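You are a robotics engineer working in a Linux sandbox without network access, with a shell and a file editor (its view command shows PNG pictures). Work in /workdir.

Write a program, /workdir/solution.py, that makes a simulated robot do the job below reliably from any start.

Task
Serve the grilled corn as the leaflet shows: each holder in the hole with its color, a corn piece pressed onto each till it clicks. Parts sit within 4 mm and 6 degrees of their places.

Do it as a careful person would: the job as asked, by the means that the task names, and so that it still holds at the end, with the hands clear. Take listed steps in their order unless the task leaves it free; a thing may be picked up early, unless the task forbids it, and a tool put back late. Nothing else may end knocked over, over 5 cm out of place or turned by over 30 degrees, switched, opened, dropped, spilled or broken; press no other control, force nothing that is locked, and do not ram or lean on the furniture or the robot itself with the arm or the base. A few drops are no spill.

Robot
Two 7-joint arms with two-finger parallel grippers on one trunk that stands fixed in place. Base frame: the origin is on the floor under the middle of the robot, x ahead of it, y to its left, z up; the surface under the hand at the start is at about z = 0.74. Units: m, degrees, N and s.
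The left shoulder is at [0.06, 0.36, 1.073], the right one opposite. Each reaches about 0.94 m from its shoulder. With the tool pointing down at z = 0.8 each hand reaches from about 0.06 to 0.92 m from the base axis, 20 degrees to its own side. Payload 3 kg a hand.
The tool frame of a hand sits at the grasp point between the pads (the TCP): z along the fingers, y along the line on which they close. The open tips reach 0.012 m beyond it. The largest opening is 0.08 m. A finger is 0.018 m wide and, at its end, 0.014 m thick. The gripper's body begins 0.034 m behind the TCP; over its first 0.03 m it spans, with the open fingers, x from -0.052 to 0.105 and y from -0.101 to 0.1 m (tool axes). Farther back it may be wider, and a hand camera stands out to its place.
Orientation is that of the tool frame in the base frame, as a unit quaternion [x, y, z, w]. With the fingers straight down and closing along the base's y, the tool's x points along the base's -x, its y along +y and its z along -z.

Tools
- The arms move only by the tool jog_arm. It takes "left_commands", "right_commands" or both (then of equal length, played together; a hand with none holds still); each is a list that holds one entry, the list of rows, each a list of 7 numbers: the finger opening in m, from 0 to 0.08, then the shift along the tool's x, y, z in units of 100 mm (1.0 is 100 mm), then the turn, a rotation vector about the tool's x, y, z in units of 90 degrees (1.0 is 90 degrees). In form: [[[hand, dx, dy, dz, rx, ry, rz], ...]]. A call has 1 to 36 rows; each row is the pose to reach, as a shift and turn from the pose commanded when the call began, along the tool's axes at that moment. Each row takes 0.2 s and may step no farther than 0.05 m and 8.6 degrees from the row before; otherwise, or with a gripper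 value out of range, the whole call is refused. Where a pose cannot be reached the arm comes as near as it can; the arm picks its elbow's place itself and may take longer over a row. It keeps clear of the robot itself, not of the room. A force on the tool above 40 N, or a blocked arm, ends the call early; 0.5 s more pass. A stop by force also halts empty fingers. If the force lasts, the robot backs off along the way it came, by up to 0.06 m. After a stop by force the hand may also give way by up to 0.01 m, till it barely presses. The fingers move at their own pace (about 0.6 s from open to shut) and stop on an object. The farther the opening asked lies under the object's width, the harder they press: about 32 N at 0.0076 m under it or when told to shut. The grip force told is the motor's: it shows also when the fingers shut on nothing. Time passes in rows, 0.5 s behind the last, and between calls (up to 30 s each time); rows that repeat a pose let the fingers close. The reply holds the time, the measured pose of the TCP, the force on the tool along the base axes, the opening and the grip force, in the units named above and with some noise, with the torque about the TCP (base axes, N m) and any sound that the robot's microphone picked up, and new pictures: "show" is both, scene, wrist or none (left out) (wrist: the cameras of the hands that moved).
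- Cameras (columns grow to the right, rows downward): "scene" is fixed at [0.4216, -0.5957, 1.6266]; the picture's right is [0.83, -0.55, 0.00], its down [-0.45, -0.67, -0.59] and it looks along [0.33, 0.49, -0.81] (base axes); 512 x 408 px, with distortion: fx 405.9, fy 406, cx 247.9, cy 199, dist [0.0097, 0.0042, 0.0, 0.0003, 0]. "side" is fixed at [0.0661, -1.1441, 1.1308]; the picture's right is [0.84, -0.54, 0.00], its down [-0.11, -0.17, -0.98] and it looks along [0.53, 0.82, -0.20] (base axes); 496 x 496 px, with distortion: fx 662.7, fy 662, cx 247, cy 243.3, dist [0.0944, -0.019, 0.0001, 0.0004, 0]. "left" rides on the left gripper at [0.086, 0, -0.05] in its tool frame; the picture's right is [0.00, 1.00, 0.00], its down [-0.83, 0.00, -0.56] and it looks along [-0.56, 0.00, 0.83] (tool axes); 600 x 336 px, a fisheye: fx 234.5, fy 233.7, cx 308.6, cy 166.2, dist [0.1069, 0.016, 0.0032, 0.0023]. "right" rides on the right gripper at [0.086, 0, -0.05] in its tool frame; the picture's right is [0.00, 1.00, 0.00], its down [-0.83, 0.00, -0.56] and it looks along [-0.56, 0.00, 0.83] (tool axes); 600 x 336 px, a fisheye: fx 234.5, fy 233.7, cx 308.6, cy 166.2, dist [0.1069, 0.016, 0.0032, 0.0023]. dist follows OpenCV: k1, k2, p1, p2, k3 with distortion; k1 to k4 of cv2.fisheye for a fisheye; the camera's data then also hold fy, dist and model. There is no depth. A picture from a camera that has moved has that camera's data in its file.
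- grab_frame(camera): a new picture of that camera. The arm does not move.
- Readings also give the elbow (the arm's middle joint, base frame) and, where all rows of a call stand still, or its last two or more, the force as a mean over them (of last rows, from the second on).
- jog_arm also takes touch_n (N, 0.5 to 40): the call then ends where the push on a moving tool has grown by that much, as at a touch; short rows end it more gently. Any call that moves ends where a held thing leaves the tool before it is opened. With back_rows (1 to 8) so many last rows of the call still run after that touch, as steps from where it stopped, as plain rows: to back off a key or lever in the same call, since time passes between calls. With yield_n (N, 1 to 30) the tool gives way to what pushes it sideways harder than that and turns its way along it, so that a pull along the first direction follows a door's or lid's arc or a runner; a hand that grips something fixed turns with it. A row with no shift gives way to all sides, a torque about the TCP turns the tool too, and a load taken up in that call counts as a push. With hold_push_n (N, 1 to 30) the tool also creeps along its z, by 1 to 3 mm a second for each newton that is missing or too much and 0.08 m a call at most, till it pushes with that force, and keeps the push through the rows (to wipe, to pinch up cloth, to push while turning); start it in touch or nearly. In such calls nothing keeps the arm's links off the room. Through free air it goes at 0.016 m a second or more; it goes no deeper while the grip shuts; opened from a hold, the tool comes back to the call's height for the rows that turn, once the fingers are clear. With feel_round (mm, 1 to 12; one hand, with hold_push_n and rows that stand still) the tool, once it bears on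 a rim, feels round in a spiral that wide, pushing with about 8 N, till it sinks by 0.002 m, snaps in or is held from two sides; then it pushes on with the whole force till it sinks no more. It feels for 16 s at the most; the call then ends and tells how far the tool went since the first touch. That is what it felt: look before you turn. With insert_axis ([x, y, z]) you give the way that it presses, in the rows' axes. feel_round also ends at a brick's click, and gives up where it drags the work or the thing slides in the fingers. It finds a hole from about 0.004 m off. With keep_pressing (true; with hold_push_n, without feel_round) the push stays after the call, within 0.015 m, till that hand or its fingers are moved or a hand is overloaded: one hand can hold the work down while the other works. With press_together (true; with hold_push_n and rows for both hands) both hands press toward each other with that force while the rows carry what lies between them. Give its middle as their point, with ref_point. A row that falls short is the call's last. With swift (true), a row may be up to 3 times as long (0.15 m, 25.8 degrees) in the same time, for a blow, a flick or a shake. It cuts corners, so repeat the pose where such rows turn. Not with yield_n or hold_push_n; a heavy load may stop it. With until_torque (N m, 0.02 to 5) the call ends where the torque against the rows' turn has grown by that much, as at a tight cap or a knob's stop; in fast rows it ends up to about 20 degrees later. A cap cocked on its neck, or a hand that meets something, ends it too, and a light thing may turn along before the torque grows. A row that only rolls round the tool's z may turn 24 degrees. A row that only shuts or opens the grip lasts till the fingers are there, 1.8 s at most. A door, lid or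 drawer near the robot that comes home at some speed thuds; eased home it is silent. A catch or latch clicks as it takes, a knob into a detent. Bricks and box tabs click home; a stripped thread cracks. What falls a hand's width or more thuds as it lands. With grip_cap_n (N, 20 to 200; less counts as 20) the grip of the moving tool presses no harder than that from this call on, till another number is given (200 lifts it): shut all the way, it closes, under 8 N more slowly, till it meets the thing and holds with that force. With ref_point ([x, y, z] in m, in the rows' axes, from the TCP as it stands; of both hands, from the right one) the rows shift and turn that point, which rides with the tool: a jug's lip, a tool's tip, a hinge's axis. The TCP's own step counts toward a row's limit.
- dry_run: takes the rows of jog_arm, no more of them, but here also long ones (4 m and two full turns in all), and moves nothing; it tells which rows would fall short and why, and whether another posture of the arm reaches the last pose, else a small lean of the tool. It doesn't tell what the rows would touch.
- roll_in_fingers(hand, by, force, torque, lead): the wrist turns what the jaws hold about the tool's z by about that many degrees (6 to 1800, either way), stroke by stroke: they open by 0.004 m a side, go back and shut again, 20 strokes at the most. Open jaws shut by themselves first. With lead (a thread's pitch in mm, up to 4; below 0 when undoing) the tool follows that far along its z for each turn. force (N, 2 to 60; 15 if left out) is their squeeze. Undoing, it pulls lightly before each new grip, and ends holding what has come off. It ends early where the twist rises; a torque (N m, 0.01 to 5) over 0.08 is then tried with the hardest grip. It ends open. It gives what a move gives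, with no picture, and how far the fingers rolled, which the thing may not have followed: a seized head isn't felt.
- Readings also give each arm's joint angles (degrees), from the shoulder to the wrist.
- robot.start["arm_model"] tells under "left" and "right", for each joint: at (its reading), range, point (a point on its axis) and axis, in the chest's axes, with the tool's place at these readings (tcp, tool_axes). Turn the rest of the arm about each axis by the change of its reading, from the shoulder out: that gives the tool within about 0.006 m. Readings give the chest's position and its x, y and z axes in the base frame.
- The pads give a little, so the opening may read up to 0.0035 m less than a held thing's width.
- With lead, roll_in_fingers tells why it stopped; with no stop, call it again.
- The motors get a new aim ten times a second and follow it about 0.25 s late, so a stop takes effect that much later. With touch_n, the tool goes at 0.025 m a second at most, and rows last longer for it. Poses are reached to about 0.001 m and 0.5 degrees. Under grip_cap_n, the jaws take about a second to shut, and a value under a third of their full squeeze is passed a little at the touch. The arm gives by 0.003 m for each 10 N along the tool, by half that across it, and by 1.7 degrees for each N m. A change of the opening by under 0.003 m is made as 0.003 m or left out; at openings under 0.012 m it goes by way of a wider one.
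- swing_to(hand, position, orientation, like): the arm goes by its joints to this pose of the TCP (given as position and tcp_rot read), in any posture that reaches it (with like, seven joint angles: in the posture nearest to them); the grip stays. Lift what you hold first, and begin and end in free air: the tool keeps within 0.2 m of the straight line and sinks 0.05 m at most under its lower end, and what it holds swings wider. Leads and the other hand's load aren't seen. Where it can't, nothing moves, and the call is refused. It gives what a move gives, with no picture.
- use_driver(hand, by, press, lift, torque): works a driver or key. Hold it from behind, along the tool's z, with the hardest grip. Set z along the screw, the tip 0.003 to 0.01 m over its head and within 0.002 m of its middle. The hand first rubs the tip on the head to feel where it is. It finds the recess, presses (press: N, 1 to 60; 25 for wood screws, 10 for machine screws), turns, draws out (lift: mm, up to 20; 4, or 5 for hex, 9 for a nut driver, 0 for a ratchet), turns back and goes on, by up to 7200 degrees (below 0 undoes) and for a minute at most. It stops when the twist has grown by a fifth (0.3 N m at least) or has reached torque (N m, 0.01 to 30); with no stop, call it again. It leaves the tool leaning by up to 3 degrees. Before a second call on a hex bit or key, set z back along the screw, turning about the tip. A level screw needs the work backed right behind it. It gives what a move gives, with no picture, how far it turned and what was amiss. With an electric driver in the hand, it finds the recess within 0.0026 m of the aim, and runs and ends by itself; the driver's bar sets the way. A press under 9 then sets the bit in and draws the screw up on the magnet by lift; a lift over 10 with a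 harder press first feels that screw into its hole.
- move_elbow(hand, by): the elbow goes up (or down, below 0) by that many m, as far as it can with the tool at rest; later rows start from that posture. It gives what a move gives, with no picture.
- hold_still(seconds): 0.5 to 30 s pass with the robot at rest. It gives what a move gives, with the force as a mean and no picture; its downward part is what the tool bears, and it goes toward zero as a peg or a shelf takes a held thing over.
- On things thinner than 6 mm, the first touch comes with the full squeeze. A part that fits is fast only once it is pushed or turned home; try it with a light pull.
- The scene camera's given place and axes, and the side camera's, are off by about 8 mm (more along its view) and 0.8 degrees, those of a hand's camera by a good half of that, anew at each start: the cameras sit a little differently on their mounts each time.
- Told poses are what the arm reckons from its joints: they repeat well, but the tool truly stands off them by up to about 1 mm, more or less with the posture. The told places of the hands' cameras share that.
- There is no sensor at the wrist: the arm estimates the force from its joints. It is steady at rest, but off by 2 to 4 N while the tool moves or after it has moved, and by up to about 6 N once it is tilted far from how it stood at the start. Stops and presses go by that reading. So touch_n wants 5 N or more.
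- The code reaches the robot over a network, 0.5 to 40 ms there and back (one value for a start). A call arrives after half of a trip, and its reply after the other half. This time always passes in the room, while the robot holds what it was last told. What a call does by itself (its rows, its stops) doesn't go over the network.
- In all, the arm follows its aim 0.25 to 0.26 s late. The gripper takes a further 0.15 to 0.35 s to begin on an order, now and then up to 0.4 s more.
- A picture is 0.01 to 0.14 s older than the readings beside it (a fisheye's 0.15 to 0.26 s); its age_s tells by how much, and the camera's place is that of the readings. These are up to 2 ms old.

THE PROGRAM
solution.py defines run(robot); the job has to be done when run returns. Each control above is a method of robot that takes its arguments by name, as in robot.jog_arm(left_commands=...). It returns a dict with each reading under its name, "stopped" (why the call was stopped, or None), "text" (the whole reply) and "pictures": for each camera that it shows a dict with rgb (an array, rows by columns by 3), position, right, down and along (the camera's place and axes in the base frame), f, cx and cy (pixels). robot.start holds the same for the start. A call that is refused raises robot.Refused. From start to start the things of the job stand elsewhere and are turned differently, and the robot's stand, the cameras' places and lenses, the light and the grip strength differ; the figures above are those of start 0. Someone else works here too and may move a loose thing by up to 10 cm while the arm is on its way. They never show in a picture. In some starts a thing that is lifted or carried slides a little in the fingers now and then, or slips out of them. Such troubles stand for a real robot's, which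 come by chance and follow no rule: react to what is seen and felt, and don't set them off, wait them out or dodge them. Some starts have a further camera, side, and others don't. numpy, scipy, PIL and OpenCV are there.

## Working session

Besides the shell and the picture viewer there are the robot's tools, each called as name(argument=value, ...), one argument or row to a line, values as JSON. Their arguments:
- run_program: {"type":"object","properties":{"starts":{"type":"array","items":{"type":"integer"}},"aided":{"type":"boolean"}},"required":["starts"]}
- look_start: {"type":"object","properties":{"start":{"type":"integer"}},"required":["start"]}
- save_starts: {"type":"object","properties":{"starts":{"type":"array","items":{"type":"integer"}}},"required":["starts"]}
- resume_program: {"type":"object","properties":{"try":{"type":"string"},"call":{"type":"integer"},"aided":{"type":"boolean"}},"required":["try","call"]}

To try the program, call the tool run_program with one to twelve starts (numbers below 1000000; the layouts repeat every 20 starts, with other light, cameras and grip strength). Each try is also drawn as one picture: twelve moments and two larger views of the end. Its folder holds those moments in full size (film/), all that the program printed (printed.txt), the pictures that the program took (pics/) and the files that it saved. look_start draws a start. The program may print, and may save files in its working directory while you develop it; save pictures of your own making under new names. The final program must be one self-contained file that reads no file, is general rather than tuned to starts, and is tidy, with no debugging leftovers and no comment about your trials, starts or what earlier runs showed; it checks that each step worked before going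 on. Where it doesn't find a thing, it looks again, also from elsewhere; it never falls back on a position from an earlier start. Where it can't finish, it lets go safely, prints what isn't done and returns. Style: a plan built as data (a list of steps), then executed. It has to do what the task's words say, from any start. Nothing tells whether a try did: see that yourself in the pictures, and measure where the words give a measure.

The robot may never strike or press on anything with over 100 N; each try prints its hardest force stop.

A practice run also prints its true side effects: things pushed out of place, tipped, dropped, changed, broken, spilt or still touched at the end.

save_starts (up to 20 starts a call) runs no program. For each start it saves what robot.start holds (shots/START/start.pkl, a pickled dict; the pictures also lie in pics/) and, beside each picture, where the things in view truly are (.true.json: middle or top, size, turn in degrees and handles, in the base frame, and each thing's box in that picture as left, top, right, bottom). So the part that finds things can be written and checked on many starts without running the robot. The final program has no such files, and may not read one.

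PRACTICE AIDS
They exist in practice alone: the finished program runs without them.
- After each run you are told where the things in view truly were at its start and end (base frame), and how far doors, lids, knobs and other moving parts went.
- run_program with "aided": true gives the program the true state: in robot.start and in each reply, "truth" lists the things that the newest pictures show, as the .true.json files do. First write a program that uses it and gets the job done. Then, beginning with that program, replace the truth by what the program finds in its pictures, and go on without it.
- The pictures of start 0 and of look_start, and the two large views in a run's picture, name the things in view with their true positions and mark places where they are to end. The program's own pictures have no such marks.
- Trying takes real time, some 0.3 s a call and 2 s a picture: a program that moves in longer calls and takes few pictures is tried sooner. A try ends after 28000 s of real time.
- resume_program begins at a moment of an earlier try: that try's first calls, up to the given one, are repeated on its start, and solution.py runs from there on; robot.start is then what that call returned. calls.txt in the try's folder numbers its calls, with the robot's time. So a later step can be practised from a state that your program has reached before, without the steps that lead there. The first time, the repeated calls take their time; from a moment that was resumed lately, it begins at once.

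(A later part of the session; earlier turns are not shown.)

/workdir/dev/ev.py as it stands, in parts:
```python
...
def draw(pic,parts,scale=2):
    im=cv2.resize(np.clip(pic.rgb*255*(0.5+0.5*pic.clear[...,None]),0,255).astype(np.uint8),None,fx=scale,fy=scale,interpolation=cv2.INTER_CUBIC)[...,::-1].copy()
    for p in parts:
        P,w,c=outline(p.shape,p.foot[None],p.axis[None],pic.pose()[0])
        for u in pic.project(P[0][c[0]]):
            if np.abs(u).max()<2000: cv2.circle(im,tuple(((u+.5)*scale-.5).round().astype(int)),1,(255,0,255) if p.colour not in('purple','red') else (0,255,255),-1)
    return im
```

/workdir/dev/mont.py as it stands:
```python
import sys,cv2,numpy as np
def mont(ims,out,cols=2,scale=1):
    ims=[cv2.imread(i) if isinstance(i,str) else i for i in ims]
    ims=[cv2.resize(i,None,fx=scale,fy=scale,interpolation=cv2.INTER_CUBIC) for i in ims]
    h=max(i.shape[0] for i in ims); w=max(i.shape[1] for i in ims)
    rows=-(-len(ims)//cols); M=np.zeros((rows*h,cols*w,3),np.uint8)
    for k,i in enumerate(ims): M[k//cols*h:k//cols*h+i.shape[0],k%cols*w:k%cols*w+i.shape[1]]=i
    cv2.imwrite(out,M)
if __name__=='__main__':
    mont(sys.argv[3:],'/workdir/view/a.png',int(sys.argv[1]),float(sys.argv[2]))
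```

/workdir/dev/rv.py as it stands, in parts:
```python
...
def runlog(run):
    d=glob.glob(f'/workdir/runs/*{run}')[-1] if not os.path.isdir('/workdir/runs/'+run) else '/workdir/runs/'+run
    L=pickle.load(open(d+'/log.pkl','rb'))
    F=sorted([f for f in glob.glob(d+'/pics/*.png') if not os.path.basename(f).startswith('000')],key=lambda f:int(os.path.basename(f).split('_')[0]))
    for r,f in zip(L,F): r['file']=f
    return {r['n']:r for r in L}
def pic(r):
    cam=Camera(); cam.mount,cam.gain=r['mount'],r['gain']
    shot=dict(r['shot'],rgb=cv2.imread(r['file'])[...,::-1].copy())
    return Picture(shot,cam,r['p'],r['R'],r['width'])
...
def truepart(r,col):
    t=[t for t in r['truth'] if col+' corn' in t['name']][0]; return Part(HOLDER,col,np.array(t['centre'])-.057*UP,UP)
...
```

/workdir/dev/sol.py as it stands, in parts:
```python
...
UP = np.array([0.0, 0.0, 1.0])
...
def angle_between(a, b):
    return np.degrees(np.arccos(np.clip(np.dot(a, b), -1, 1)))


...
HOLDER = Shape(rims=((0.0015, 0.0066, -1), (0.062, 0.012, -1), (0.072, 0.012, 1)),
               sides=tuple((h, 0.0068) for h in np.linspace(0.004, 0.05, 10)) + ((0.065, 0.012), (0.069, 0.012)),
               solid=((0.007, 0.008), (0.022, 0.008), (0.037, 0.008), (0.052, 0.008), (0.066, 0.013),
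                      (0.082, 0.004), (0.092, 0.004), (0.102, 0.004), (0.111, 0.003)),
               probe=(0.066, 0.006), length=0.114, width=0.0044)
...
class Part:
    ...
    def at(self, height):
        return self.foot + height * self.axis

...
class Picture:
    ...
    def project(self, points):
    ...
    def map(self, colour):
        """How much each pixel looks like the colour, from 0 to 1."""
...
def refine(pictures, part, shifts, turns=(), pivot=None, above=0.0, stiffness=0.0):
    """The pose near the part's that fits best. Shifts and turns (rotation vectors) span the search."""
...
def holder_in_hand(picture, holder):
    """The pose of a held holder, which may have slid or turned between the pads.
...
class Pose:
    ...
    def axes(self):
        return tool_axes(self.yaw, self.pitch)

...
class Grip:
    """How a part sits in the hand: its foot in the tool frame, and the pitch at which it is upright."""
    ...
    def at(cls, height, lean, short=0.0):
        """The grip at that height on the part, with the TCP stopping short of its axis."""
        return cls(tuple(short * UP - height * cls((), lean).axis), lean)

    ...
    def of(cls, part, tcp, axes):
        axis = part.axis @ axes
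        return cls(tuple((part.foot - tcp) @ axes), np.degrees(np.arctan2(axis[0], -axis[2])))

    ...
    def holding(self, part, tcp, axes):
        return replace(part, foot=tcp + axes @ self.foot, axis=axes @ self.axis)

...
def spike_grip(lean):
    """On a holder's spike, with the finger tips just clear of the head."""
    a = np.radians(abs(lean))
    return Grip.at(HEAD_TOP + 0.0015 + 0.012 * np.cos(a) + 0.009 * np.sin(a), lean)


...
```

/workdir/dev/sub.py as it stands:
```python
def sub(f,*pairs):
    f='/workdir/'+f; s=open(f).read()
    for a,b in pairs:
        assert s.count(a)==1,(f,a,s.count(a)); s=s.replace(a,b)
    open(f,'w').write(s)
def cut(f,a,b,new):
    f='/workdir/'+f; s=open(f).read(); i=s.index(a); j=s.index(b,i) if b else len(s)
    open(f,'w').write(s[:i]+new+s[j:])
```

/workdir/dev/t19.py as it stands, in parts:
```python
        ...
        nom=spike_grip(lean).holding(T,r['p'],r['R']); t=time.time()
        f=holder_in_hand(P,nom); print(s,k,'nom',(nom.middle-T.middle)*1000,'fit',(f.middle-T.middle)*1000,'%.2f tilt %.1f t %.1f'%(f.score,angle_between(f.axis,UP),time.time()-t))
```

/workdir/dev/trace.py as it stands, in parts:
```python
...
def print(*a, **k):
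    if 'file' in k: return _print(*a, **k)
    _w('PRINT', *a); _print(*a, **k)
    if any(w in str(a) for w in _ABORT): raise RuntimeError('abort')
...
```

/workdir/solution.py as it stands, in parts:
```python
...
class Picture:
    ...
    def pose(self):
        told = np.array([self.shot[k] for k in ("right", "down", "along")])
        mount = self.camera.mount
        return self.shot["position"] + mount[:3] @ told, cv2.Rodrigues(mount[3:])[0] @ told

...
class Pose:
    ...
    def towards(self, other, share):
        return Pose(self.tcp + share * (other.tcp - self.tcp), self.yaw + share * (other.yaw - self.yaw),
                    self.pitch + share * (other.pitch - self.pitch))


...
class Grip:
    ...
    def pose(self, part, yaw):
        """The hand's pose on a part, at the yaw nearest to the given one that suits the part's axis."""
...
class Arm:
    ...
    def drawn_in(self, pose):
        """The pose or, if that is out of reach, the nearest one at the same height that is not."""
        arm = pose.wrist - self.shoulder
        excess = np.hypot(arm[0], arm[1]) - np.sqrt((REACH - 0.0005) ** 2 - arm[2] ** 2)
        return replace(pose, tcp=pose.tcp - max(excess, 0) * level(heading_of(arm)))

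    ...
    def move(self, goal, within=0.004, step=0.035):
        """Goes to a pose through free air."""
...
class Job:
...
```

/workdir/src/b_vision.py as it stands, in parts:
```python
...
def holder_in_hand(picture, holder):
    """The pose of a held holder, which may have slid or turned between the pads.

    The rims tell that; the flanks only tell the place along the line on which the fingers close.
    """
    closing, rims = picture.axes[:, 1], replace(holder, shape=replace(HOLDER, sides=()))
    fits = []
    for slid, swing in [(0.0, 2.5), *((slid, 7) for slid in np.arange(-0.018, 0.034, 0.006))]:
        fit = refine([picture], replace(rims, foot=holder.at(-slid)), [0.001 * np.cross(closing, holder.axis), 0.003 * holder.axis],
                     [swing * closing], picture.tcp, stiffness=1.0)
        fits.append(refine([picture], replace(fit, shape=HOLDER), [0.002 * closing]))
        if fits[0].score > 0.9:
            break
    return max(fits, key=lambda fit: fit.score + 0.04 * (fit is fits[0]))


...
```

```bash
cd /workdir/dev; cat > t20.py <<'EOF'
from rv import *
def hih(picture, holder, swing2):
    closing, rims = picture.axes[:, 1], replace(holder, shape=replace(HOLDER, sides=()))
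    fits = []
    for slid, swing in [(0.0, 2.5), *((slid, swing2) for slid in np.arange(-0.018, 0.034, 0.006) if abs(slid)>1e-6)]:
        fit = refine([picture], replace(rims, foot=holder.at(-slid)), [0.001 * np.cross(closing, holder.axis), 0.003 * holder.axis],
                     [swing * closing], picture.tcp, stiffness=1.0)
        fits.append(refine([picture], replace(fit, shape=HOLDER), [0.002 * closing]))
        if fits[0].score > 0.9:
            break
    return fits
E=[]
for d in sorted(glob.glob('/workdir/runs/01[56]_*')):
    run=os.path.basename(d); L=runlog(run)
    for k,r in L.items():
        for tag,P in r['notes']:
            if tag=='held' and not P[-1][0]:
                col=P[-1][2]
                try: T=truepart(r,col)
                except IndexError: continue
                tt=[t for t in r['truth'] if col+' corn' in t['name']][0]
                if np.linalg.norm(T.middle-r['p'])>0.1: continue
                lean=round(Grip.of(T,r['p'],r['R']).lean)
                nom=spike_grip(lean).holding(T,r['p'],r['R'])
                Pc=pic(r); F=hih(Pc,nom,2.5)
                f=max(F,key=lambda f:f.score+0.04*(f is F[0]))
                e=(f.middle-T.middle)*1000
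                E.append(np.linalg.norm(e))
                if len(F)>1 or np.linalg.norm(e)>2.5: print(run,k,col,'lean',lean,'tt',tt.get('tilt'),'nom',(nom.middle-T.middle)*1000,'fit',e,'%.2f tilt %.1f'%(f.score,angle_between(f.axis,UP)),np.array([x.score for x in F]),flush=True)
print(len(E),np.percentile(E,[50,90,99,100]))
EOF
python3 t20.py
```

```text
015_start26 55 white lean 0 tt 0 nom [-0.6  1.1 -0.2] fit [-1.18  0.12  0.59] 0.89 tilt 0.4 [0.89 0.66 0.8  0.88 0.81 0.59 0.51 0.44 0.45]
015_start26 76 red lean 0 tt 0 nom [ 0.17 -0.48 -0.4 ] fit [ 0.08 -1.15 -0.17] 0.88 tilt 0.1 [0.88 0.75 0.81 0.86 0.9  0.64 0.17 0.04 0.04]
015_start30 77 white lean 0 tt 0 nom [0.08 0.4  0.  ] fit [-0.16  1.1   0.56] 0.77 tilt 0.7 [0.77 0.57 0.65 0.77 0.74 0.37 0.38 0.31 0.38]
015_start32 75 white lean 0 tt 0 nom [0.16 0.08 0.9 ] fit [0.13 0.2  1.15] 0.90 tilt 0.1 [0.9  0.62 0.84 0.85 0.91 0.79 0.38 0.23 0.23]
015_start34 57 purple lean -8 tt 1 nom [ 0.02  0.41 22.76] fit [0.17 0.87 3.08] 0.81 tilt 0.2 [0.33 0.45 0.44 0.23 0.46 0.45 0.81 0.81 0.57]
015_start34 70 purple lean -8 tt 3 nom [-2.04  2.12 24.26] fit [1.24 0.82 2.11] 0.82 tilt 3.0 [0.34 0.46 0.44 0.26 0.49 0.39 0.82 0.82 0.57]
015_start34 83 purple lean -8 tt 2 nom [-2.14  0.31 25.96] fit [-1.13  0.2   3.11] 0.89 tilt 1.6 [0.3  0.38 0.3  0.28 0.41 0.44 0.89 0.89 0.89]
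015_start34 88 purple lean -8 tt 1 nom [-0.42  0.08 15.96] fit [0.03 0.04 1.97] 0.89 tilt 0.6 [0.67 0.53 0.57 0.44 0.67 0.89 0.89 0.86 0.66]
015_start41 56 red lean -8 tt 0 nom [ 0.73 -0.56 -0.74] fit [-0.01 -1.62 -0.11] 0.88 tilt 0.4 [0.88 0.68 0.75 0.9  0.73 0.58 0.05 0.04 0.03]
015_start41 75 white lean 0 tt 0 nom [-0.04  0.56 -0.7 ] fit [-0.19 -0.65 -0.59] 0.86 tilt 0.5 [0.86 0.67 0.77 0.88 0.77 0.42 0.36 0.23 0.2 ]
015_start41 134 purple lean 0 tt 0 nom [-0.03  0.45  0.1 ] fit [-0.17 -0.54  0.83] 0.89 tilt 0.4 [0.89 0.68 0.81 0.89 0.75 0.3  0.27 0.17 0.13]
015_start42 74 white lean 0 tt 0 nom [ 0.13 -0.04  0.2 ] fit [ 0.13 -0.08  0.8 ] 0.88 tilt 0.1 [0.88 0.62 0.76 0.86 0.9  0.72 0.33 0.12 0.13]
015_start43 55 white lean 0 tt 0 nom [-0.89  0.7   0.3 ] fit [-0.37  0.97 -0.5 ] 0.89 tilt 0.3 [0.89 0.61 0.76 0.85 0.89 0.55 0.51 0.47 0.46]
015_start43 111 blue lean 0 tt 0 nom [ 0.7  -0.16 23.8 ] fit [ 2.34  0.3  -1.31] 0.80 tilt 1.2 [0.28 0.4  0.3  0.29 0.39 0.44 0.43 0.8  0.78]
015_start43 125 blue lean 0 tt 3 nom [-1.77  1.14 23.  ] fit [ 2.32 -0.04 -2.02] 0.82 tilt 3.4 [0.39 0.47 0.4  0.31 0.52 0.53 0.8  0.81 0.82]
015_start43 139 blue lean 2 tt 2 nom [-1.41  0.08 21.79] fit [ 1.24 -0.08 -3.29] 0.91 tilt 2.1 [0.38 0.41 0.4  0.34 0.65 0.63 0.89 0.89 0.91]
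015_start45 72 white lean 0 tt 0 nom [-1.04  1.1  -0.5 ] fit [-1.09  1.16  0.93] 0.83 tilt 0.0 [0.83 0.67 0.8  0.83 0.76 0.73 0.34 0.25 0.18]
015_start49 112 white lean 0 tt 0 nom [-0.29  0.8  -0.9 ] fit [-0.42  0.95  0.18] 0.85 tilt 0.6 [0.85 0.65 0.72 0.84 0.85 0.71 0.53 0.28 0.24]
015_start51 113 white lean 0 tt 0 nom [ 0.63 -0.45 -0.6 ] fit [ 0.34 -0.18 -0.13] 0.85 tilt 0.7 [0.85 0.71 0.71 0.84 0.85 0.57 0.57 0.45 0.47]
015_start7 78 white lean 0 tt 0 nom [-0.48 -0.34 -0.1 ] fit [-0.5   0.21 -0.1 ] 0.86 tilt 0.7 [0.86 0.72 0.72 0.86 0.83 0.63 0.36 0.17 0.1 ]
016_start34 121 white lean 0 tt 0 nom [ 1.1 -0.2  0.5] fit [ 0.76  0.2  -0.12] 0.88 tilt 0.4 [0.88 0.74 0.81 0.87 0.87 0.81 0.79 0.33 0.03]
016_start34 125 white lean 0 tt 1 nom [ 0.83 -0.39  0.8 ] fit [0.79 0.3  0.14] 0.82 tilt 0.4 [0.82 0.76 0.74 0.79 0.83 0.67 0.38 0.24 0.2 ]
016_start40 75 white lean -8 tt 0 nom [ 0.99 -0.51 -0.14] fit [ 0.53 -0.94 -0.6 ] 0.90 tilt 0.5 [0.9  0.57 0.39 0.89 0.9  0.81 0.3  0.09 0.05]
016_start40 79 white lean -8 tt 0 nom [ 0.31 -0.03 -0.14] fit [-0.26 -0.53 -0.11] 0.90 tilt 0.3 [0.9  0.63 0.67 0.87 0.86 0.8  0.49 0.46 0.46]
016_start43 50 white lean 0 tt 0 nom [-1.07  0.22 -0.4 ] fit [-0.75  1.43 -0.67] 0.89 tilt 0.4 [ 0.89  0.7   0.75  0.91  0.83  0.75  0.32  0.29 -0.17]
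016_start43 55 white lean 0 tt 0 nom [-0.54  0.58 -0.4 ] fit [ 0.3   1.3  -2.23] 0.89 tilt 0.5 [0.89 0.62 0.53 0.89 0.82 0.6  0.59 0.49 0.47]
016_start44 79 green lean 0 tt 0 nom [0.62 0.12 0.5 ] fit [ 1.04 -0.41 18.93] 0.87 tilt 1.2 [ 0.26  0.87  0.78  0.8   0.32 -0.16 -0.28 -0.31 -0.57]
016_start44 84 green lean 10 tt 10 nom [ 5.79  2.16 -1.48] fit [ 5.64  1.35 -2.61] 0.85 tilt 0.7 [0.85 0.66 0.68 0.72 0.87 0.84 0.64 0.49 0.45]
016_start44 122 green lean 0 tt 0 nom [0.02 0.12 0.5 ] fit [ 0.45 -0.23 19.17] 0.86 tilt 1.6 [ 0.25  0.86  0.78  0.79  0.31 -0.17 -0.26 -0.33 -0.63]
016_start44 127 green lean 10 tt 10 nom [ 4.94  1.76 -1.78] fit [ 4.19  0.72 -2.19] 0.85 tilt 1.5 [0.85 0.66 0.68 0.69 0.86 0.8  0.64 0.5  0.46]
016_start44 138 green lean 4 tt 5 nom [ 3.    0.91 -0.2 ] fit [ 3.    0.44 -2.36] 0.97 tilt 0.1 [0.97]
016_start44 149 green lean 5 tt 5 nom [ 3.01  1.46 -0.14] fit [ 2.88  0.56 -2.14] 0.95 tilt 0.2 [0.95]
016_start44 159 green lean 5 tt 5 nom [ 2.82  1.25 -0.64] fit [ 2.86  0.37 -2.82] 0.92 tilt 0.6 [0.92]
016_start44 171 green lean 5 tt 5 nom [ 2.66  0.99 -0.44] fit [ 2.58  0.15 -2.8 ] 0.94 tilt 0.1 [0.94]
016_start44 181 green lean 5 tt 5 nom [ 3.24  1.28 -0.44] fit [ 2.92  0.48 -2.84] 0.95 tilt 0.1 [0.95]
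016_start44 188 green lean 5 tt 5 nom [ 3.02  1.56 -0.04] fit [ 2.67  0.67 -2.4 ] 0.95 tilt 0.4 [0.95]
016_start44 238 purple lean 0 tt 0 nom [-0.27  0.26 -0.4 ] fit [-0.42 -0.28 -0.98] 0.89 tilt 0.3 [0.89 0.8  0.77 0.89 0.9  0.65 0.33 0.17 0.15]
016_start44 260 white lean -14 tt 1 nom [-0.73  0.28 -0.12] fit [-0.89 -0.02 -0.63] 0.86 tilt 0.5 [0.86 0.71 0.42 0.82 0.86 0.72 0.17 0.1  0.05]
016_start44 265 white lean -13 tt 0 nom [0.2  0.43 0.38] fit [-0.63  0.17 -0.21] 0.83 tilt 0.3 [ 0.83  0.71  0.46  0.81  0.75  0.58 -0.21  0.05  0.02]
016_start48 57 red lean 0 tt 0 nom [-0.24  0.69  0.  ] fit [-0.78 -0.44 -0.07] 0.82 tilt 0.6 [ 0.82  0.69  0.72  0.84  0.71 -0.03 -0.03  0.01 -0.05]
016_start48 71 red lean 10 tt 13 nom [ 4.86 -4.44 -2.18] fit [ 4.35 -4.92 -3.42] 0.82 tilt 0.2 [0.82 0.65 0.65 0.71 0.82 0.73 0.64 0.47 0.3 ]
016_start48 86 red lean 9 tt 15 nom [ 7.49 -0.18 -1.96] fit [ 6.55 -1.91 -3.87] 0.79 tilt 0.9 [0.79 0.58 0.62 0.66 0.79 0.72 0.42 0.41 0.37]
016_start48 575 white lean 0 tt 0 nom [ 0.08 -0.62 -0.3 ] fit [-1.2  -1.28  2.02] 0.84 tilt 1.2 [0.8  0.69 0.46 0.84 0.78 0.65 0.29 0.09 0.1 ]
016_start48 579 white lean 0 tt 0 nom [ 0.52  0.27 -0.2 ] fit [-0.41 -0.56 -0.63] 0.84 tilt 0.3 [0.84 0.63 0.74 0.85 0.8  0.67 0.63 0.51 0.45]
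016_start51 120 white lean 0 tt 0 nom [-0.73  0.55 -0.4 ] fit [-0.73  1.22 -0.45] 0.87 tilt 0.2 [0.87 0.74 0.8  0.87 0.84 0.75 0.26 0.13 0.06]
016_start51 124 white lean 0 tt 0 nom [-0.24  0.12 -0.1 ] fit [-0.24  0.42  0.37] 0.82 tilt 0.7 [0.82 0.72 0.75 0.77 0.77 0.58 0.58 0.46 0.45]
016_start53 74 white lean 0 tt 0 nom [-0.78  0.48 -0.1 ] fit [-0.89  0.53  0.3 ] 0.80 tilt 0.3 [ 0.8   0.74  0.73  0.79  0.77  0.69  0.24  0.11 -0.01]
016_start53 78 white lean 0 tt 0 nom [-0.9   0.74  0.1 ] fit [-0.85  0.83  0.56] 0.80 tilt 0.4 [0.8  0.61 0.68 0.77 0.74 0.38 0.34 0.16 0.11]
016_start55 56 white lean 0 tt 0 nom [ 0.84  0.32 -0.1 ] fit [0.89 0.94 0.1 ] 0.89 tilt 0.4 [0.89 0.69 0.71 0.86 0.87 0.51 0.51 0.4  0.4 ]
016_start56 118 white lean 0 tt 0 nom [ 1.09  0.03 -0.3 ] fit [ 1.75  1.03 -1.24] 0.85 tilt 0.5 [0.85 0.62 0.78 0.86 0.85 0.79 0.36 0.08 0.07]
016_start56 122 white lean 0 tt 0 nom [ 0.34  0.11 -0.6 ] fit [ 1.07  1.2  -1.08] 0.76 tilt 0.1 [0.76 0.41 0.57 0.72 0.69 0.38 0.32 0.18 0.24]
016_start57 53 white lean -14 tt 0 nom [-0.02 -0.54  0.38] fit [ 0.42  0.62 -1.36] 0.73 tilt 0.4 [ 0.73  0.5   0.54  0.74  0.74  0.76  0.11  0.07 -0.04]
016_start57 58 white lean -14 tt 0 nom [-0.6  -0.26  0.48] fit [ 0.1   0.5  -0.95] 0.81 tilt 0.2 [0.81 0.65 0.41 0.76 0.8  0.73 0.1  0.48 0.36]
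016_start58 96 white lean 0 tt 0 nom [-0.62 -0.1  -0.5 ] fit [-0.95 -0.17 -0.28] 0.88 tilt 0.2 [0.88 0.77 0.79 0.87 0.87 0.8  0.78 0.29 0.02]
016_start59 71 white lean 0 tt 0 nom [-0.64 -0.52 -0.6 ] fit [-0.95 -1.19  0.75] 0.75 tilt 0.7 [0.75 0.64 0.68 0.76 0.7  0.63 0.26 0.04 0.06]
016_start59 76 white lean 0 tt 0 nom [-0.78  0.44  0.1 ] fit [-1.14  0.02  1.74] 0.88 tilt 0.4 [0.88 0.69 0.84 0.9  0.83 0.41 0.28 0.18 0.13]
196 [ 1.23  2.48  8.4  19.18]
```

```bash
cd /workdir/dev; cat > t21.py <<'EOF'
from rv import *
ims=[]
for run,k,col in (('016_start44',79,'green'),('016_start44',75,'green'),('016_start48',57,'red'),('015_start34',57,'purple')):
    L=runlog(run)
    if k not in L: k=max(n for n in L if n<=k)
    r=L[k]; P=pic(r); T=truepart(r,col)
    im=draw(P,[T],1); u=P.project(T.at(0.06)).round().astype(int)
    im=draw(P,[T],4)[max(0,(u[1]-50)*4):(u[1]+50)*4,(u[0]-50)*4:(u[0]+50)*4]
    m=cv2.resize((P.map(col)*255).astype(np.uint8),None,fx=4,fy=4)[max(0,(u[1]-50)*4):(u[1]+50)*4,(u[0]-50)*4:(u[0]+50)*4]
    ims+= [im,cv2.cvtColor(m,cv2.COLOR_GRAY2BGR)]
mont(ims,'../view/a.png',4,1)
EOF
python3 t21.py
```

```text
(no output)
```

View /workdir/view/a.png

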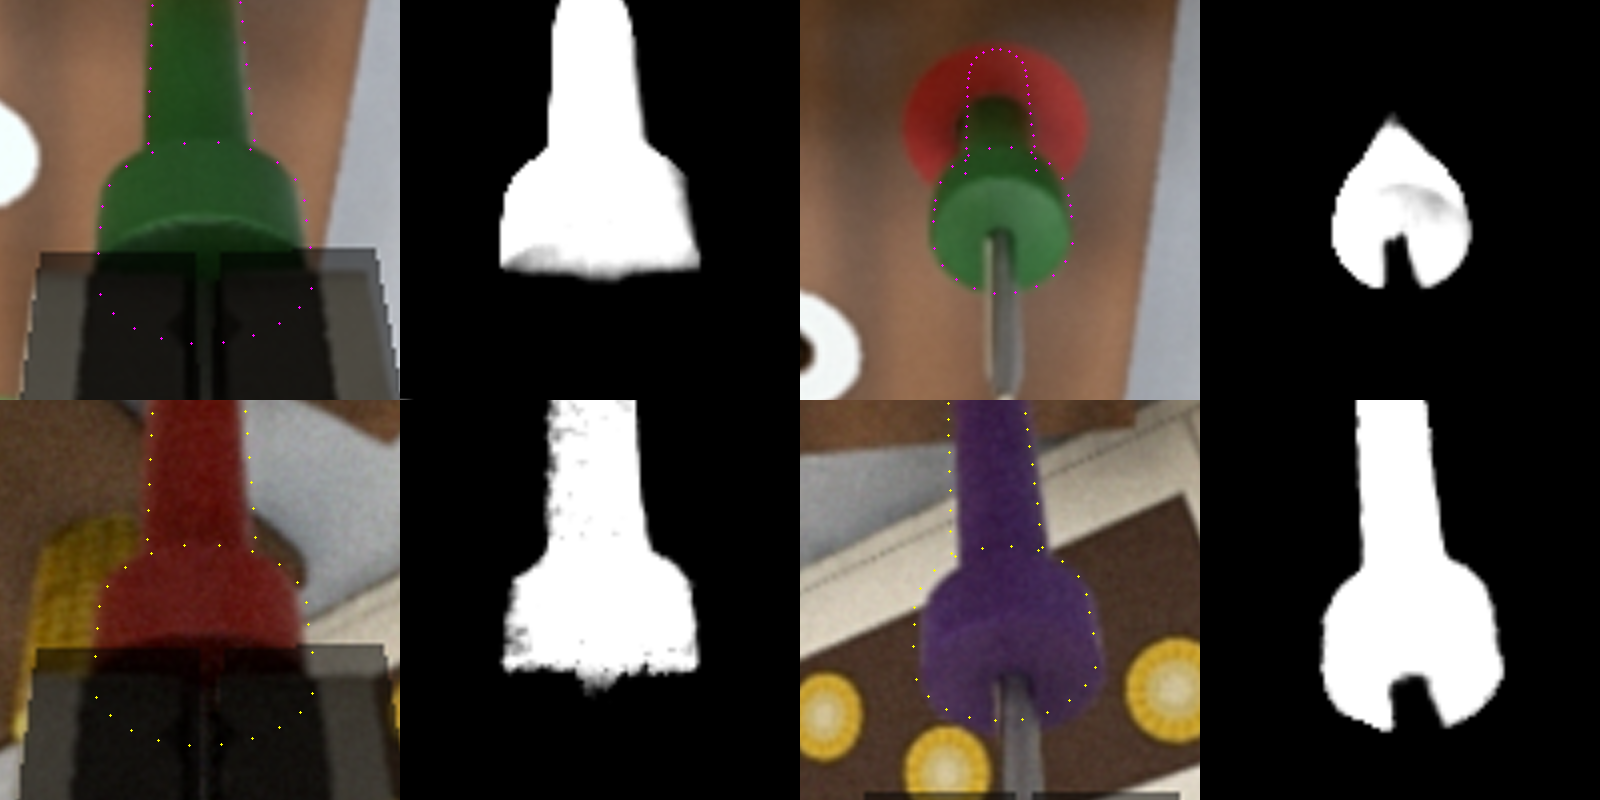

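```bash
cd /workdir/dev; cat > t21.py <<'EOF'
from rv import *
ims=[]
for run,k,col in (('016_start44',79,'green'),):
    L=runlog(run)
    r=L[k]; P=pic(r); T=truepart(r,col)
    nom=spike_grip(0).holding(T,r['p'],r['R'])
    f=holder_in_hand(P,nom)
    closing, rims = P.axes[:, 1], replace(nom, shape=replace(HOLDER, sides=()))
    fit = refine([P], rims, [0.001 * np.cross(closing, nom.axis), 0.003 * nom.axis],[2.5 * closing], P.tcp, stiffness=1.0)
    fit2=refine([P], replace(fit, shape=HOLDER), [0.002 * closing])
    print((fit.middle-T.middle)*1000,fit.score,(fit2.middle-T.middle)*1000,fit2.score)
    for p in (nom,fit2):
        ims.append(draw(P,[p],4)[:900,800:1700])
mont(ims,'../view/a.png',2,1)
EOF
python3 t21.py
```

```text
[ 0.13 -0.03 -0.96] -0.119145654 [ 0.28 -0.54 -0.96] 0.26078922
```

View /workdir/view/a.png

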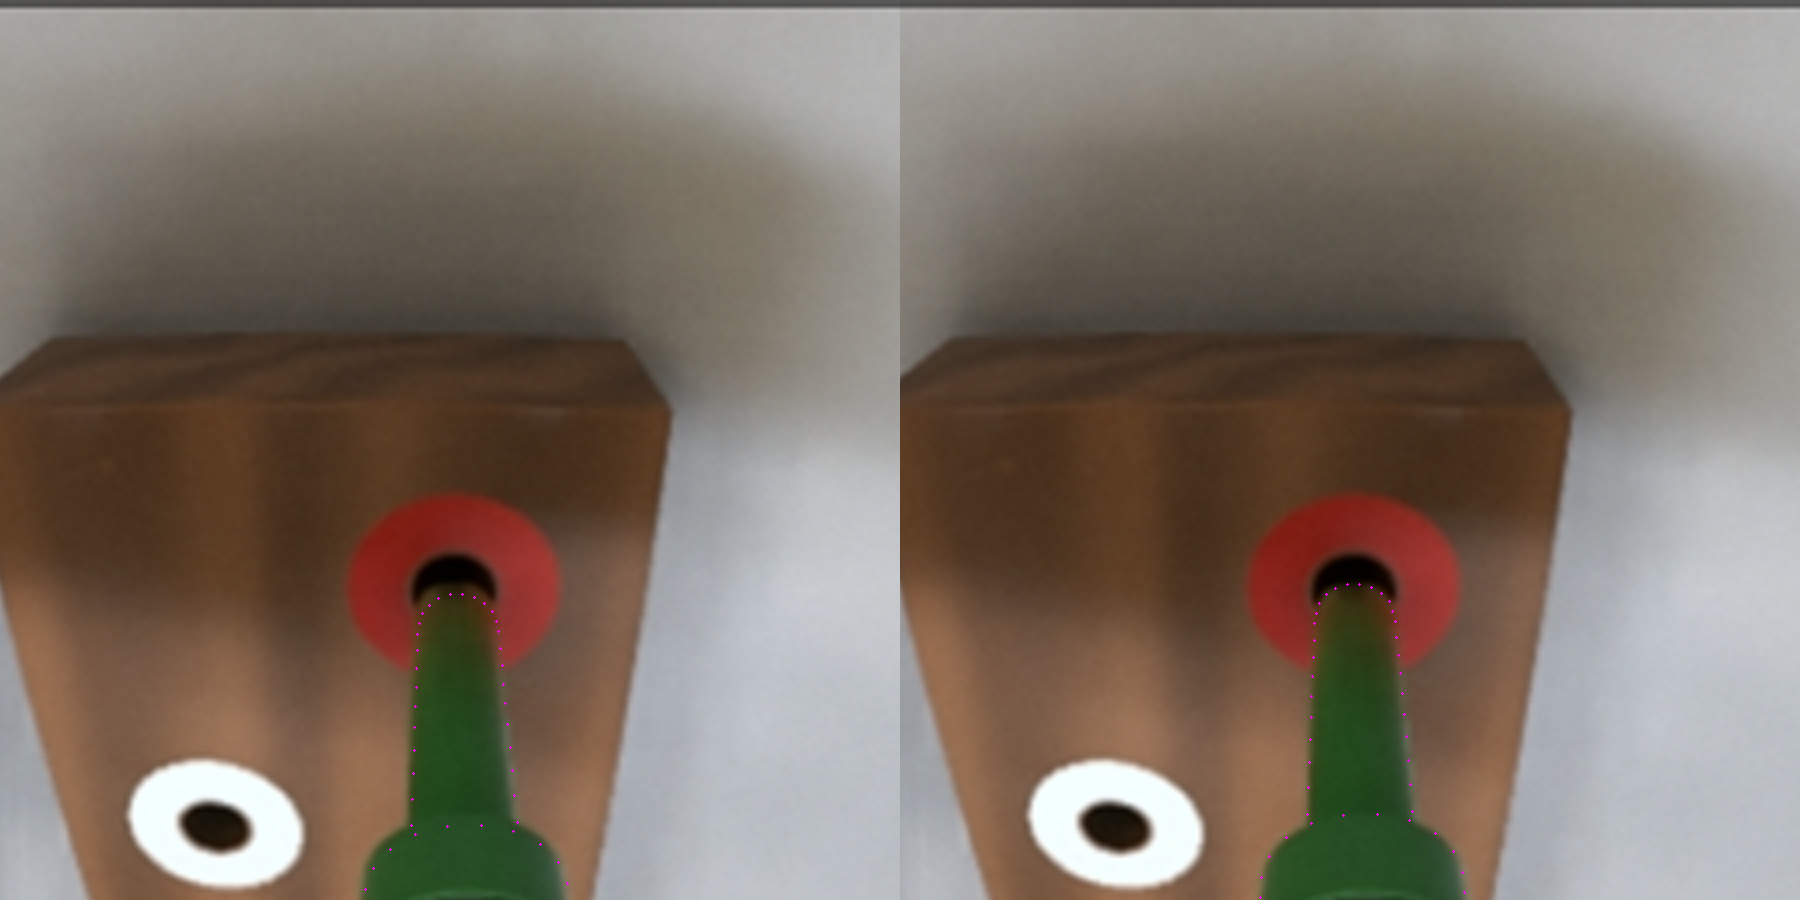

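```bash
cd /workdir; python3 - <<'EOF'
import sys; sys.path.insert(0,'dev')
from sub import *
sub('src/b_vision.py',
('''    for slid, swing in [(0.0, 2.5), *((slid, 7) for slid in np.arange(-0.018, 0.034, 0.006))]:''','''    for slid in np.arange(0, 0.031, 0.006):'''),
('[swing * closing], picture.tcp','[2.5 * closing], picture.tcp'),
('which may have slid or turned between the pads','which may have slid down between the pads'))
EOF
grep -n -E "TRANSFER|PRINT|!!|ends|stock|corn@" runs/016_start51/trace.txt | tail -42 | cut -c1-170; tail -12 runs/016_start51/joints.txt
```

```text
3:   66 #40 stock [649.6  -8.1 787.4] 16.1 
9:            corn@[ 488.9 -385.8  765.5] L100 sc 0.97 err [-0.1  1.2  1.5] tilt 90/90 
10:            corn@[ 661.2 -269.3  778. ] sc 0.92 err [ 0.2  0.7 -2. ] tilt 0/0 
11:            corn@[ 792.7 -274.   778. ] sc 0.83 err [-0.3 -0.  -2. ] tilt 0/0 
12:            corn@[ 726.2 -337.8  778. ] sc 0.78 err [ 1.2  0.2 -2. ] tilt 0/0 
13:            corn@[ 790.1 -406.4  778. ] sc 0.77 err [ 0.1 -1.4 -2. ] tilt 0/0
14:   66 #40 TRANSFER left purple lean 0 pick yaw -8 pitch 0 -> purple [758.   49.2 812.4] 
22:  123 #66 TRANSFER left green lean 0 pick yaw -2 pitch 0 -> green [714.2 -15.5 812.4] 
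30:  153 #88 TRANSFER left blue lean 0 pick yaw -14 pitch 0 -> blue [642.7  15.9 812.4] 
38:  184 #111 TRANSFER left white lean 0 pick yaw -12 pitch 0 -> white [598.9 -48.8 812.4] 
46:  213 #131 TRANSFER left red lean 0 pick yaw -2 pitch 0 -> red [527.4 -17.4 812.4] 
54:  244 #153 TRANSFER right corn lean -8 pick yaw 22 pitch -8 -> purple [758.   49.2 865.4] 
55:  255 #158   sight corn@[ 795.1 -272.9  778. ] sc 0.95 err [ 2.1  1.1 -2. ] tilt 0/0 shift [2.4 1.2 0. ]
56:  260 #161   there corn@[ 794.5 -273.6  778. ] sc 0.98 err [ 1.5  0.4 -2. ] tilt 0/0 [-0.6 -0.7  0. ]
57:  263 #164   held corn@[ 794.1 -273.   818.2] sc 0.97 err [ 1.1  1.  -1.8] tilt 1/1 dfoot [-0.1  0.   0.1] dlean 0.2 NOM err [ 1.2  0.8 -1.7] tilt 1/0 yaw 22
58:  270 #167   held corn@[758.5  49.6 949.9] sc 0.94 err [ 0.5  0.6 -1.1] tilt 1/1 dfoot [-0.3  0.  -0.4] dlean 0.6 NOM err [ 0.6  0.5 -1.5] tilt 1/0 yaw 30
62:  287 #176   seated corn@[758.2  49.6 865.4] sc 1.00 err [0.2 0.6 0.4] tilt 0/0 shift [0.2 0.4 0. ] 0.00
63:  287 #176 TRANSFER right corn lean 0 pick yaw 9 pitch 0 -> green [714.2 -15.5 865.4] 
64:  293 #180   sight corn@[ 663.1 -270.2  778. ] sc 0.82 err [ 2.1 -0.2 -2. ] tilt 0/0 shift [ 1.9 -0.8  0. ]
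65:  299 #184   there corn@[ 660.1 -269.9  778. ] sc 0.94 err [-0.9  0.1 -2. ] tilt 0/0 [-3.   0.3  0. ]
66:  303 #187   held corn@[ 660.8 -271.2  817.2] sc 0.83 err [-0.2 -0.2 -2.8] tilt 0/1 dfoot [ 0.1 -0.   0.4] dlean -0.8 NOM err [-0.6 -0.2 -2.4] tilt 0/0 yaw 8
67:  312 #191   held corn@[714.9 -14.8 950.1] sc 0.86 err [-0.1  0.2 -2.9] tilt 0/1 dfoot [0.1 0.  1.1] dlean -0.8 NOM err [-0.5 -0.  -1.8] tilt 0/0 yaw 27
71:  328 #200   seated corn@[713.3 -15.3 865.4] sc 0.90 err [-0.7  0.7  0.4] tilt 0/0 shift [-0.9  0.2  0. ] 0.00
72:  328 #200 TRANSFER right corn lean 0 pick yaw 2 pitch 0 -> blue [642.7  15.9 865.4] 
73:  335 #204   sight corn@[ 724.  -337.6  778. ] sc 0.83 err [-1.   0.4 -2. ] tilt 0/0 shift [-2.2  0.2  0. ]
74:  341 #209   there corn@[ 725.9 -337.8  778. ] sc 0.93 err [ 0.9  0.2 -2. ] tilt 0/0 [ 1.8 -0.2  0. ]
75:  345 #212   held corn@[ 725.3 -338.   818.1] sc 0.91 err [ 0.3  0.  -1.9] tilt 0/0 dfoot [ 0.1  0.  -0.1] dlean 0.4 NOM err [ 0.6  0.3 -2. ] tilt 0/0 yaw 2
76:  355 #217   held corn@[642.9  15.2 951.2] sc 0.90 err [ 0.9 -0.8 -1.8] tilt 0/0 dfoot [ 0.1 -0.  -0.1] dlean -0.1 NOM err [ 0.8 -0.6 -1.9] tilt 0/0 yaw 18
80:  374 #226   seated corn@[642.9  15.9 865.4] sc 0.87 err [-0.1 -0.1  0.4] tilt 0/0 shift [0.3 0.  0. ] 0.00
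81:  374 #226 TRANSFER right corn lean 0 pick yaw -4 pitch 0 -> white [598.9 -48.8 865.4] 
82:  381 #230   sight corn@[ 790.8 -405.9  778. ] sc 0.90 err [ 0.8  0.1 -2. ] tilt 0/0 shift [0.7 0.6 0. ]
83:  387 #234   there corn@[ 788.4 -405.   778. ] sc 1.00 err [-1.6  1.  -2. ] tilt 0/0 [-2.4  0.9  0. ]
84:  391 #237   held corn@[ 788.8 -405.7  817.3] sc 0.88 err [-1.2  0.3 -2.7] tilt 1/1 dfoot [ 0.2 -0.   0.5] dlean -0.4 NOM err [-1.3  0.5 -2.2] tilt 1/0 yaw -4
85:  402 #241   held corn@[600.2 -48.4 949.4] sc 0.85 err [ 0.2 -0.4 -3.6] tilt 0/1 dfoot [-0.3 -0.   1.3] dlean -1.0 NOM err [-0.7 -0.7 -2.3] tilt 0/0 yaw 30
89:  421 #250   seated corn@[598.9 -49.  865.4] sc 0.88 err [-0.1 -0.   0.4] tilt 0/0 shift [ 0.  -0.2  0. ] 0.00
90:  427 #253   sight corn@[ 489.  -385.2  765.5] L100 sc 1.00 err [0.  1.8 1.5] tilt 90/90 shift [0.1 0.6 0. ]
91:  427 #253   ends -1 -0.08
92:  427 #253 TRANSFER left corn lean 65 pick yaw -80 pitch -25 -> None [ 510. -180.  776.] 
93:  449 #262   sight corn@[ 488.4 -384.2  765.5] L100 sc 1.00 err [-0.6  2.8  1.5] tilt 90/90 shift [-0.6  1.   0. ]
94:  456 #267   there corn@[ 488.3 -384.7  765.5] L100 sc 0.64 err [-0.7  2.3  1.5] tilt 90/90 [-0.1 -0.5  0. ]
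95:  465 #274 PRINT deliver: the left arm falls short of a pose
263 l [ 479 -336  837] y-80 p-25 [ 56  56   3  76  16  26 -35] [ 23  10 118]
264 l [ 480 -335  837] y-80 p-25 [ 56  56   3  75  16  27 -35] [ 23  10 118]
265 l [ 480 -335  837] y-80 p-25 [ 56  56   3  76  15  26 -36] [ 23  10 118]
266 l [ 485 -367  768] y-80 p-25 [ 58  72   2  56  14  30 -32] [ 23   8 109]
267 l [ 485 -367  769] y-80 p-25 [ 58  72   2  56  14  30 -32] [ 23   8 109]
268 l [ 485 -367  769] y-80 p-25 [ 58  72   2  56  14  30 -32] [ 23   8 109]
269 l [ 485 -367  808] y-80 p-25 [ 58  66   2  60  13  31 -32] [ 23   9 113]
270 l [ 485 -367  809] y-80 p-25 [ 58  66   2  60  13  31 -32] [ 23   9 113]
271 l [ 487 -367 1002] y-80 p-25 [ 59  50  -1  61  13  47 -29] [ 21  11 122]
272 l [ 481 -273 1001] y-109 p11 [ 61  54  -4  44  -5  88 -51] [ 22  10 119]
273 l [ 481 -273 1002] y-109 p11 [ 61  54  -4  44  -5  88 -51] [ 21  10 119]
274 l [ 481 -273 1002] y-109 p11 [ 61  54  -4  44  -5  88 -51] [ 21  10 119]
```

```bash
cd /workdir; cat dev/t11.py; ls runs/016_start51 runs/016_start51/film; tail -3 runs/016_start51/calls.txt | cut -c1-400
```

```text
from ev import *
import json
def job_for(s):
    class R: start=pickle.load(open(f'../shots/{s}/start.pkl','rb'))
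    T={}
    for f in glob.glob(f'../shots/{s}/pics/*.true.json'):
        J=json.load(open(f)); J=J if isinstance(J,list) else J.get('things',J)
        for t in J: T[(t['name'],tuple(t['centre']))]=t
    T=list(T.values()); job=Job(R)
    t=[t for t in T if 'stand' in t['name']][0]; job.stand=Stand(at_height(t['centre'],STAND_TOP),t['yaw'],COLOURS)
    for t in T:
        c=np.array(t['centre'])
        if 'holder' in t['name']: job.loose.append(Part(HOLDER,t['name'].split()[0],c-.057*UP,UP,.9))
        if 'piece' in t['name']: job.loose.append(Part(CORN,'corn',*resting(CORN,c,None if c[2]>.772 else t['yaw']),.9,True))
    job.bare[:]=1; job.flat[:]=1
    for t in T:
        if 'tray' in t['name'] or 'stand' in t['name'] or 'napkin' in t['name']:
            loc=(job.grid-t['centre'])@turn(UP,t.get('yaw',0)); h=(.155,.06) if 'stand' in t['name'] else (.11,.11)
            job.bare[(abs(loc[...,0])<h[0])&(abs(loc[...,1])<h[1])]=0
    job.bare[job.grid[...,0]<.33]=0
    return job
def play(job,shape,hole):
    out=''
    for _ in range(5):
        t0=time.time()
        try: t=job.choose(shape,hole)
        except Trouble as e: return out+' FAIL'
        pl=t.place
        out+=f" {t.arm.side[0]}{t.grip.lean}({t.pick.yaw:.0f}>{pl.yaw:.0f})"+('' if time.time()-t0<5 else '[%.0fs]'%(time.time()-t0)); job.loose.remove(t.part)
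        if t.hole==hole: job.done[shape].add(hole); return out+';'
        job.loose.append(t.goal)
    return out+' LOOP'
if __name__=='__main__':
  for s in map(int,sys.argv[1:]):
    job=job_for(s); o=''; n=[sum(p.shape is x for p in job.loose) for x in (HOLDER,CORN)]
    for shape,holes in [(sh,job.holes_for(sh)) for sh in (HOLDER,CORN)]:
        for h in holes: o+=play(job,shape,h)
        o+=' |'
    print(s,' '.join(x for x in o.replace('|','').split(';') if x.count('(')>1),flush=True)
runs/016_start51:
calls.txt
film
film.png
joints.txt
log.pkl
pics
printed.txt
solution.py
trace.txt

runs/016_start51/film:
00_0s.png
01_25s.png
02_48s.png
03_88s.png
04_111s.png
05_141s.png
06_168s.png
07_210s.png
08_263s.png
09_328s.png
10_386s.png
11_465s.png
272 463.4 s jog_arm
273 464.1 s jog_arm
274 464.9 s jog_arm
```

```bash
cd /workdir; python3 -c "
import cv2
im=cv2.imread('runs/016_start51/film/11_465s.png'); print(im.shape); cv2.imwrite('view/a.png',im)"; grep -n "right\| r " runs/016_start51/joints.txt | tail -3
```

```text
(400, 640, 3)
255:253 r [ 474 -302  870] y-80 p-0 [ 16   1  -8 153   0  26  88] [ 15 -35 139]
257:255 r [ 474 -302  980] y-80 p-0 [ 15 -15  -7 150  -3  45  90] [  6 -37 140]
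258:256 r [ 551 -499 1081] y1 p-0 [ 17  -8 -32 125  -5  62 -13] [ 10 -39 140]
```

View /workdir/view/a.png

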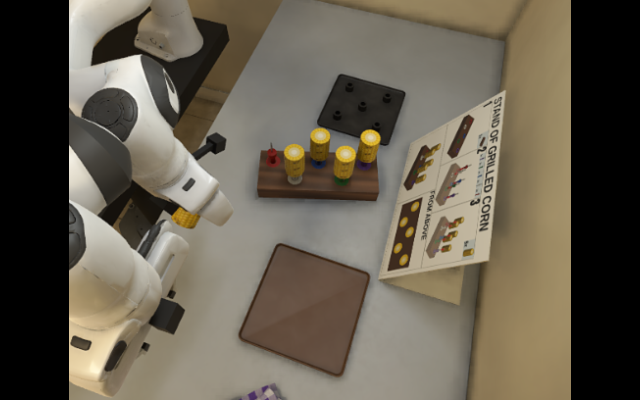

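```bash
cd /workdir; cat src/*.py > solution.py; cat >> solution.py <<'EOF'

def run(robot):
    job = Job(robot); arm, other = job.arms
    arm.opening = 0.0
    arm.pose = replace(arm.pose, yaw=-109)
    print(arm.pose)
    goal = Pose(np.array([0.5, -0.17, 1.0]), -150, 65)
    def dry():
        poses = [arm.drawn_in(arm.pose.towards(goal, i / 12)) for i in range(1, 13)]
        rows = [[0.0, *map(float, (pose.tcp - arm.tcp) @ arm.axes * 10), *map(float, Rotation.from_matrix(arm.axes.T @ pose.axes).as_rotvec(degrees=True) / 90)] for pose in poses]
        print(robot.dry_run(left_commands=[rows])["text"][:900])
    dry()
    other.move(Pose(np.array([0.45, -0.53, 1.2]), 0.0))
    dry()
    other.move(Pose(np.array([0.65, -0.53, 1.1]), 0.0))
    dry()
EOF
```

```text
(no output)
```

resume_program(
  try="016_start51",
  call=274,
  aided=true,
)

```text
start 51: the program ran to its end; ended at 468 s after 5 calls; force stops 0; side effects: grilled cob5 is still touched; picture: runs/017_start51/film.png
truly, at the start (base frame, m): corn stand middle [0.65, -0.009, 0.763], turned 16.0 degrees; red corn holder middle [0.646, 0.337, 0.801], turned -93.0 degrees; white corn holder middle [0.76, 0.212, 0.801], turned -93.0 degrees; blue corn holder middle [0.64, 0.217, 0.801], turned -93.0 degrees; green corn holder middle [0.765, 0.332, 0.801], turned -93.0 degrees; purple corn holder middle [0.703, 0.274, 0.801], turned -93.0 degrees; grilled corn piece middle [0.793, -0.274, 0.78], turned 88.0 degrees; grilled corn piece middle [0.79, -0.405, 0.78], turned 88.0 degrees; grilled corn piece middle [0.725, -0.338, 0.78], turned 88.0 degrees; grilled corn piece middle [0.661, -0.27, 0.78], turned 88.0 degrees; grilled corn piece middle [0.489, -0.387, 0.764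], turned 95.0 degrees; brown prep tray middle [0.725, -0.338, 0.745], turned -92.0 degrees; napkin middle [0.676, -0.634, 0.757], its own corners [[0.654, -0.635, 0.74], [0.609, -0.707, 0.741], [0.703, -0.636, 0.741], [0.711, -0.51, 0.743]], 23% lying open; black prep tray middle [0.703, 0.274, 0.752], turned -93.0 degrees
truly, at the end (base frame, m): corn stand middle [0.65, -0.009, 0.763], turned 16.0 degrees; red corn holder middle [0.527, -0.018, 0.812], turned -129.0 degrees; white corn holder middle [0.599, -0.049, 0.812], turned -148.0 degrees; blue corn holder middle [0.643, 0.016, 0.812], turned -110.0 degrees; green corn holder middle [0.714, -0.016, 0.812], turned -92.0 degrees; purple corn holder middle [0.758, 0.049, 0.812], turned -109.0 degrees; grilled corn piece middle [0.758, 0.049, 0.865], turned 97.0 degrees; grilled corn piece middle [0.599, -0.049, 0.865], turned 122.0 degrees; grilled corn piece middle [0.643, 0.016, 0.865], turned 104.0 degrees; grilled corn piece middle [0.714, -0.016, 0.865], turned 106.0 degrees; grilled corn piece middle [0.477, -0.285, 0.986], turned -109.0 degrees; napkin middle [0.676, -0.634, 0.757], its own corners [[0.654, -0.635, 0.74], [0.609, -0.707, 0.741], [0.703, -0.636, 0.741], [0.711, -0.51, 0.743]], 23% lying open; brown prep tray middle [0.725, -0.338, 0.745], turned -92.0 degrees
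Pose(tcp=array([ 0.481 , -0.2732,  1.0015]), yaw=-109, pitch=np.float64(10.627785745919759))
left hand would fall short: row 1, 2, 3, 4, 5, 6, 7, 8 (row 1: the arm would meet the other arm; short by 0.01 m and 6.0 degrees; another posture of the arm reaches the last pose)
every row is in reach
every row is in reach
```

```bash
cd /workdir; grep -H -B2 -E "!! the part slipped" runs/01[1-6]*/trace.txt | cut -c6-150 | grep -v "^$" | head -60; python3 - <<'EOF'
import cv2,glob,sys
sys.path.insert(0,'dev')
from mont import mont
ims=[cv2.resize(cv2.imread(f),(248,248)) for s in range(20) for f in glob.glob(f'shots/{s}/pics/*side.png')]
print(len(ims)); mont(ims,'view/a.png',5,1)
EOF
```

```text
015_start40/trace.txt-  312 #192   sight corn@[ 788.3 -325.9  778. ] sc 0.99 err [ 1.3 -0.9 -2. ] tilt 0/0 shift [ 2.6 -1.   0. ]
015_start40/trace.txt-  317 #195   there corn@[ 787.1 -325.4  778. ] sc 0.87 err [ 0.1 -0.4 -2. ] tilt 0/0 [-1.2  0.5  0. ]
015_start40/trace.txt:  320 #197    !! the part slipped out of the fingers [ 788.5 -326.2  833.7]
015_start43/trace.txt-  483 #284   sight corn@[ 457.5 -242.1  765.5] L163 sc 1.00 err [-1.5  1.9  1.5] tilt 90/90 shift [-2.5  2.2  0. ]
015_start43/trace.txt-  489 #287   there corn@[ 458.  -242.   765.5] L163 sc 0.66 err [-1.   2.   1.5] tilt 90/90 [0.5 0.1 0. ]
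015_start43/trace.txt:  492 #289    !! the part slipped out of the fingers [ 440.8 -237.4  808.8]
015_start43/trace.txt-  601 #345   sight corn@[449.5 -58.3 776. ] sc 0.99 err [-0.5 -0.3  0. ] tilt 0/0 shift [-0.5  1.7  0. ]
015_start43/trace.txt-  606 #348   there corn@[448.8 -58.8 776. ] sc 0.98 err [-1.2 -0.8  0. ] tilt 0/0 [-0.7 -0.6  0. ]
015_start43/trace.txt:  610 #350    !! the part slipped out of the fingers [449.3 -58.2 831.6]
016_start34/trace.txt-  358 #212   there corn@[ 673.3 -319.5  778. ] sc 0.90 err [-0.7  1.5 -2. ] tilt 0/0 [-0.6  0.9  0. ]
016_start34/trace.txt-  361 #215   held corn@[ 673.8 -320.6  816.3] sc 0.85 err [-0.2  0.4 -3.7] tilt 0/1 dfoot [0.4 0.  1.7] dlean -1.2 NOM err 
016_start34/trace.txt:  366 #216    !! the part slipped out of the fingers [ 674.1 -320.2  978.6]
016_start43/trace.txt-  461 #263   sight corn@[ 457.  -241.7  765.5] L162 sc 1.00 err [-2.   2.3  1.5] tilt 90/90 shift [-2.2  2.5  0. ]
016_start43/trace.txt-  467 #266   there corn@[ 456.5 -241.6  765.5] L162 sc 0.68 err [-2.5  2.4  1.5] tilt 90/90 [-0.5  0.1  0. ]
016_start43/trace.txt:  472 #270    !! the part slipped out of the fingers [ 440.1 -237.2  912. ]
016_start53/trace.txt-  458 #264   there corn@[ 533.3 -383.6  765.5] L-1 sc 1.00 err [-0.7 -0.6  1.5] tilt 90/90 [-0.   0.1  0. ]
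016_start53/trace.txt-  462 #267   held corn@[ 532.3 -383.8  805.4] L-1 sc 0.97 err [-0.7  0.2  1.4] tilt 90/90 dfoot [-0. -0. -0.] dlean -0.3 NO
016_start53/trace.txt:  474 #270    !! the part slipped out of the fingers [ 598.7 -182.4  835.4]
016_start55/trace.txt-  402 #239   there corn@[ 724.  -395.2  778. ] sc 1.00 err [-1.  -0.2 -2. ] tilt 0/0 [-0.8 -0.3  0. ]
016_start55/trace.txt-  405 #242   held corn@[ 723.6 -394.5  817.4] sc 0.82 err [-0.4 -0.5 -1.6] tilt 0/0 dfoot [-0.2  0.   0.2] dlean 0.0 NOM er
016_start55/trace.txt:  411 #243    !! the part slipped out of the fingers [ 725.5 -394.3  999.8]
20
```

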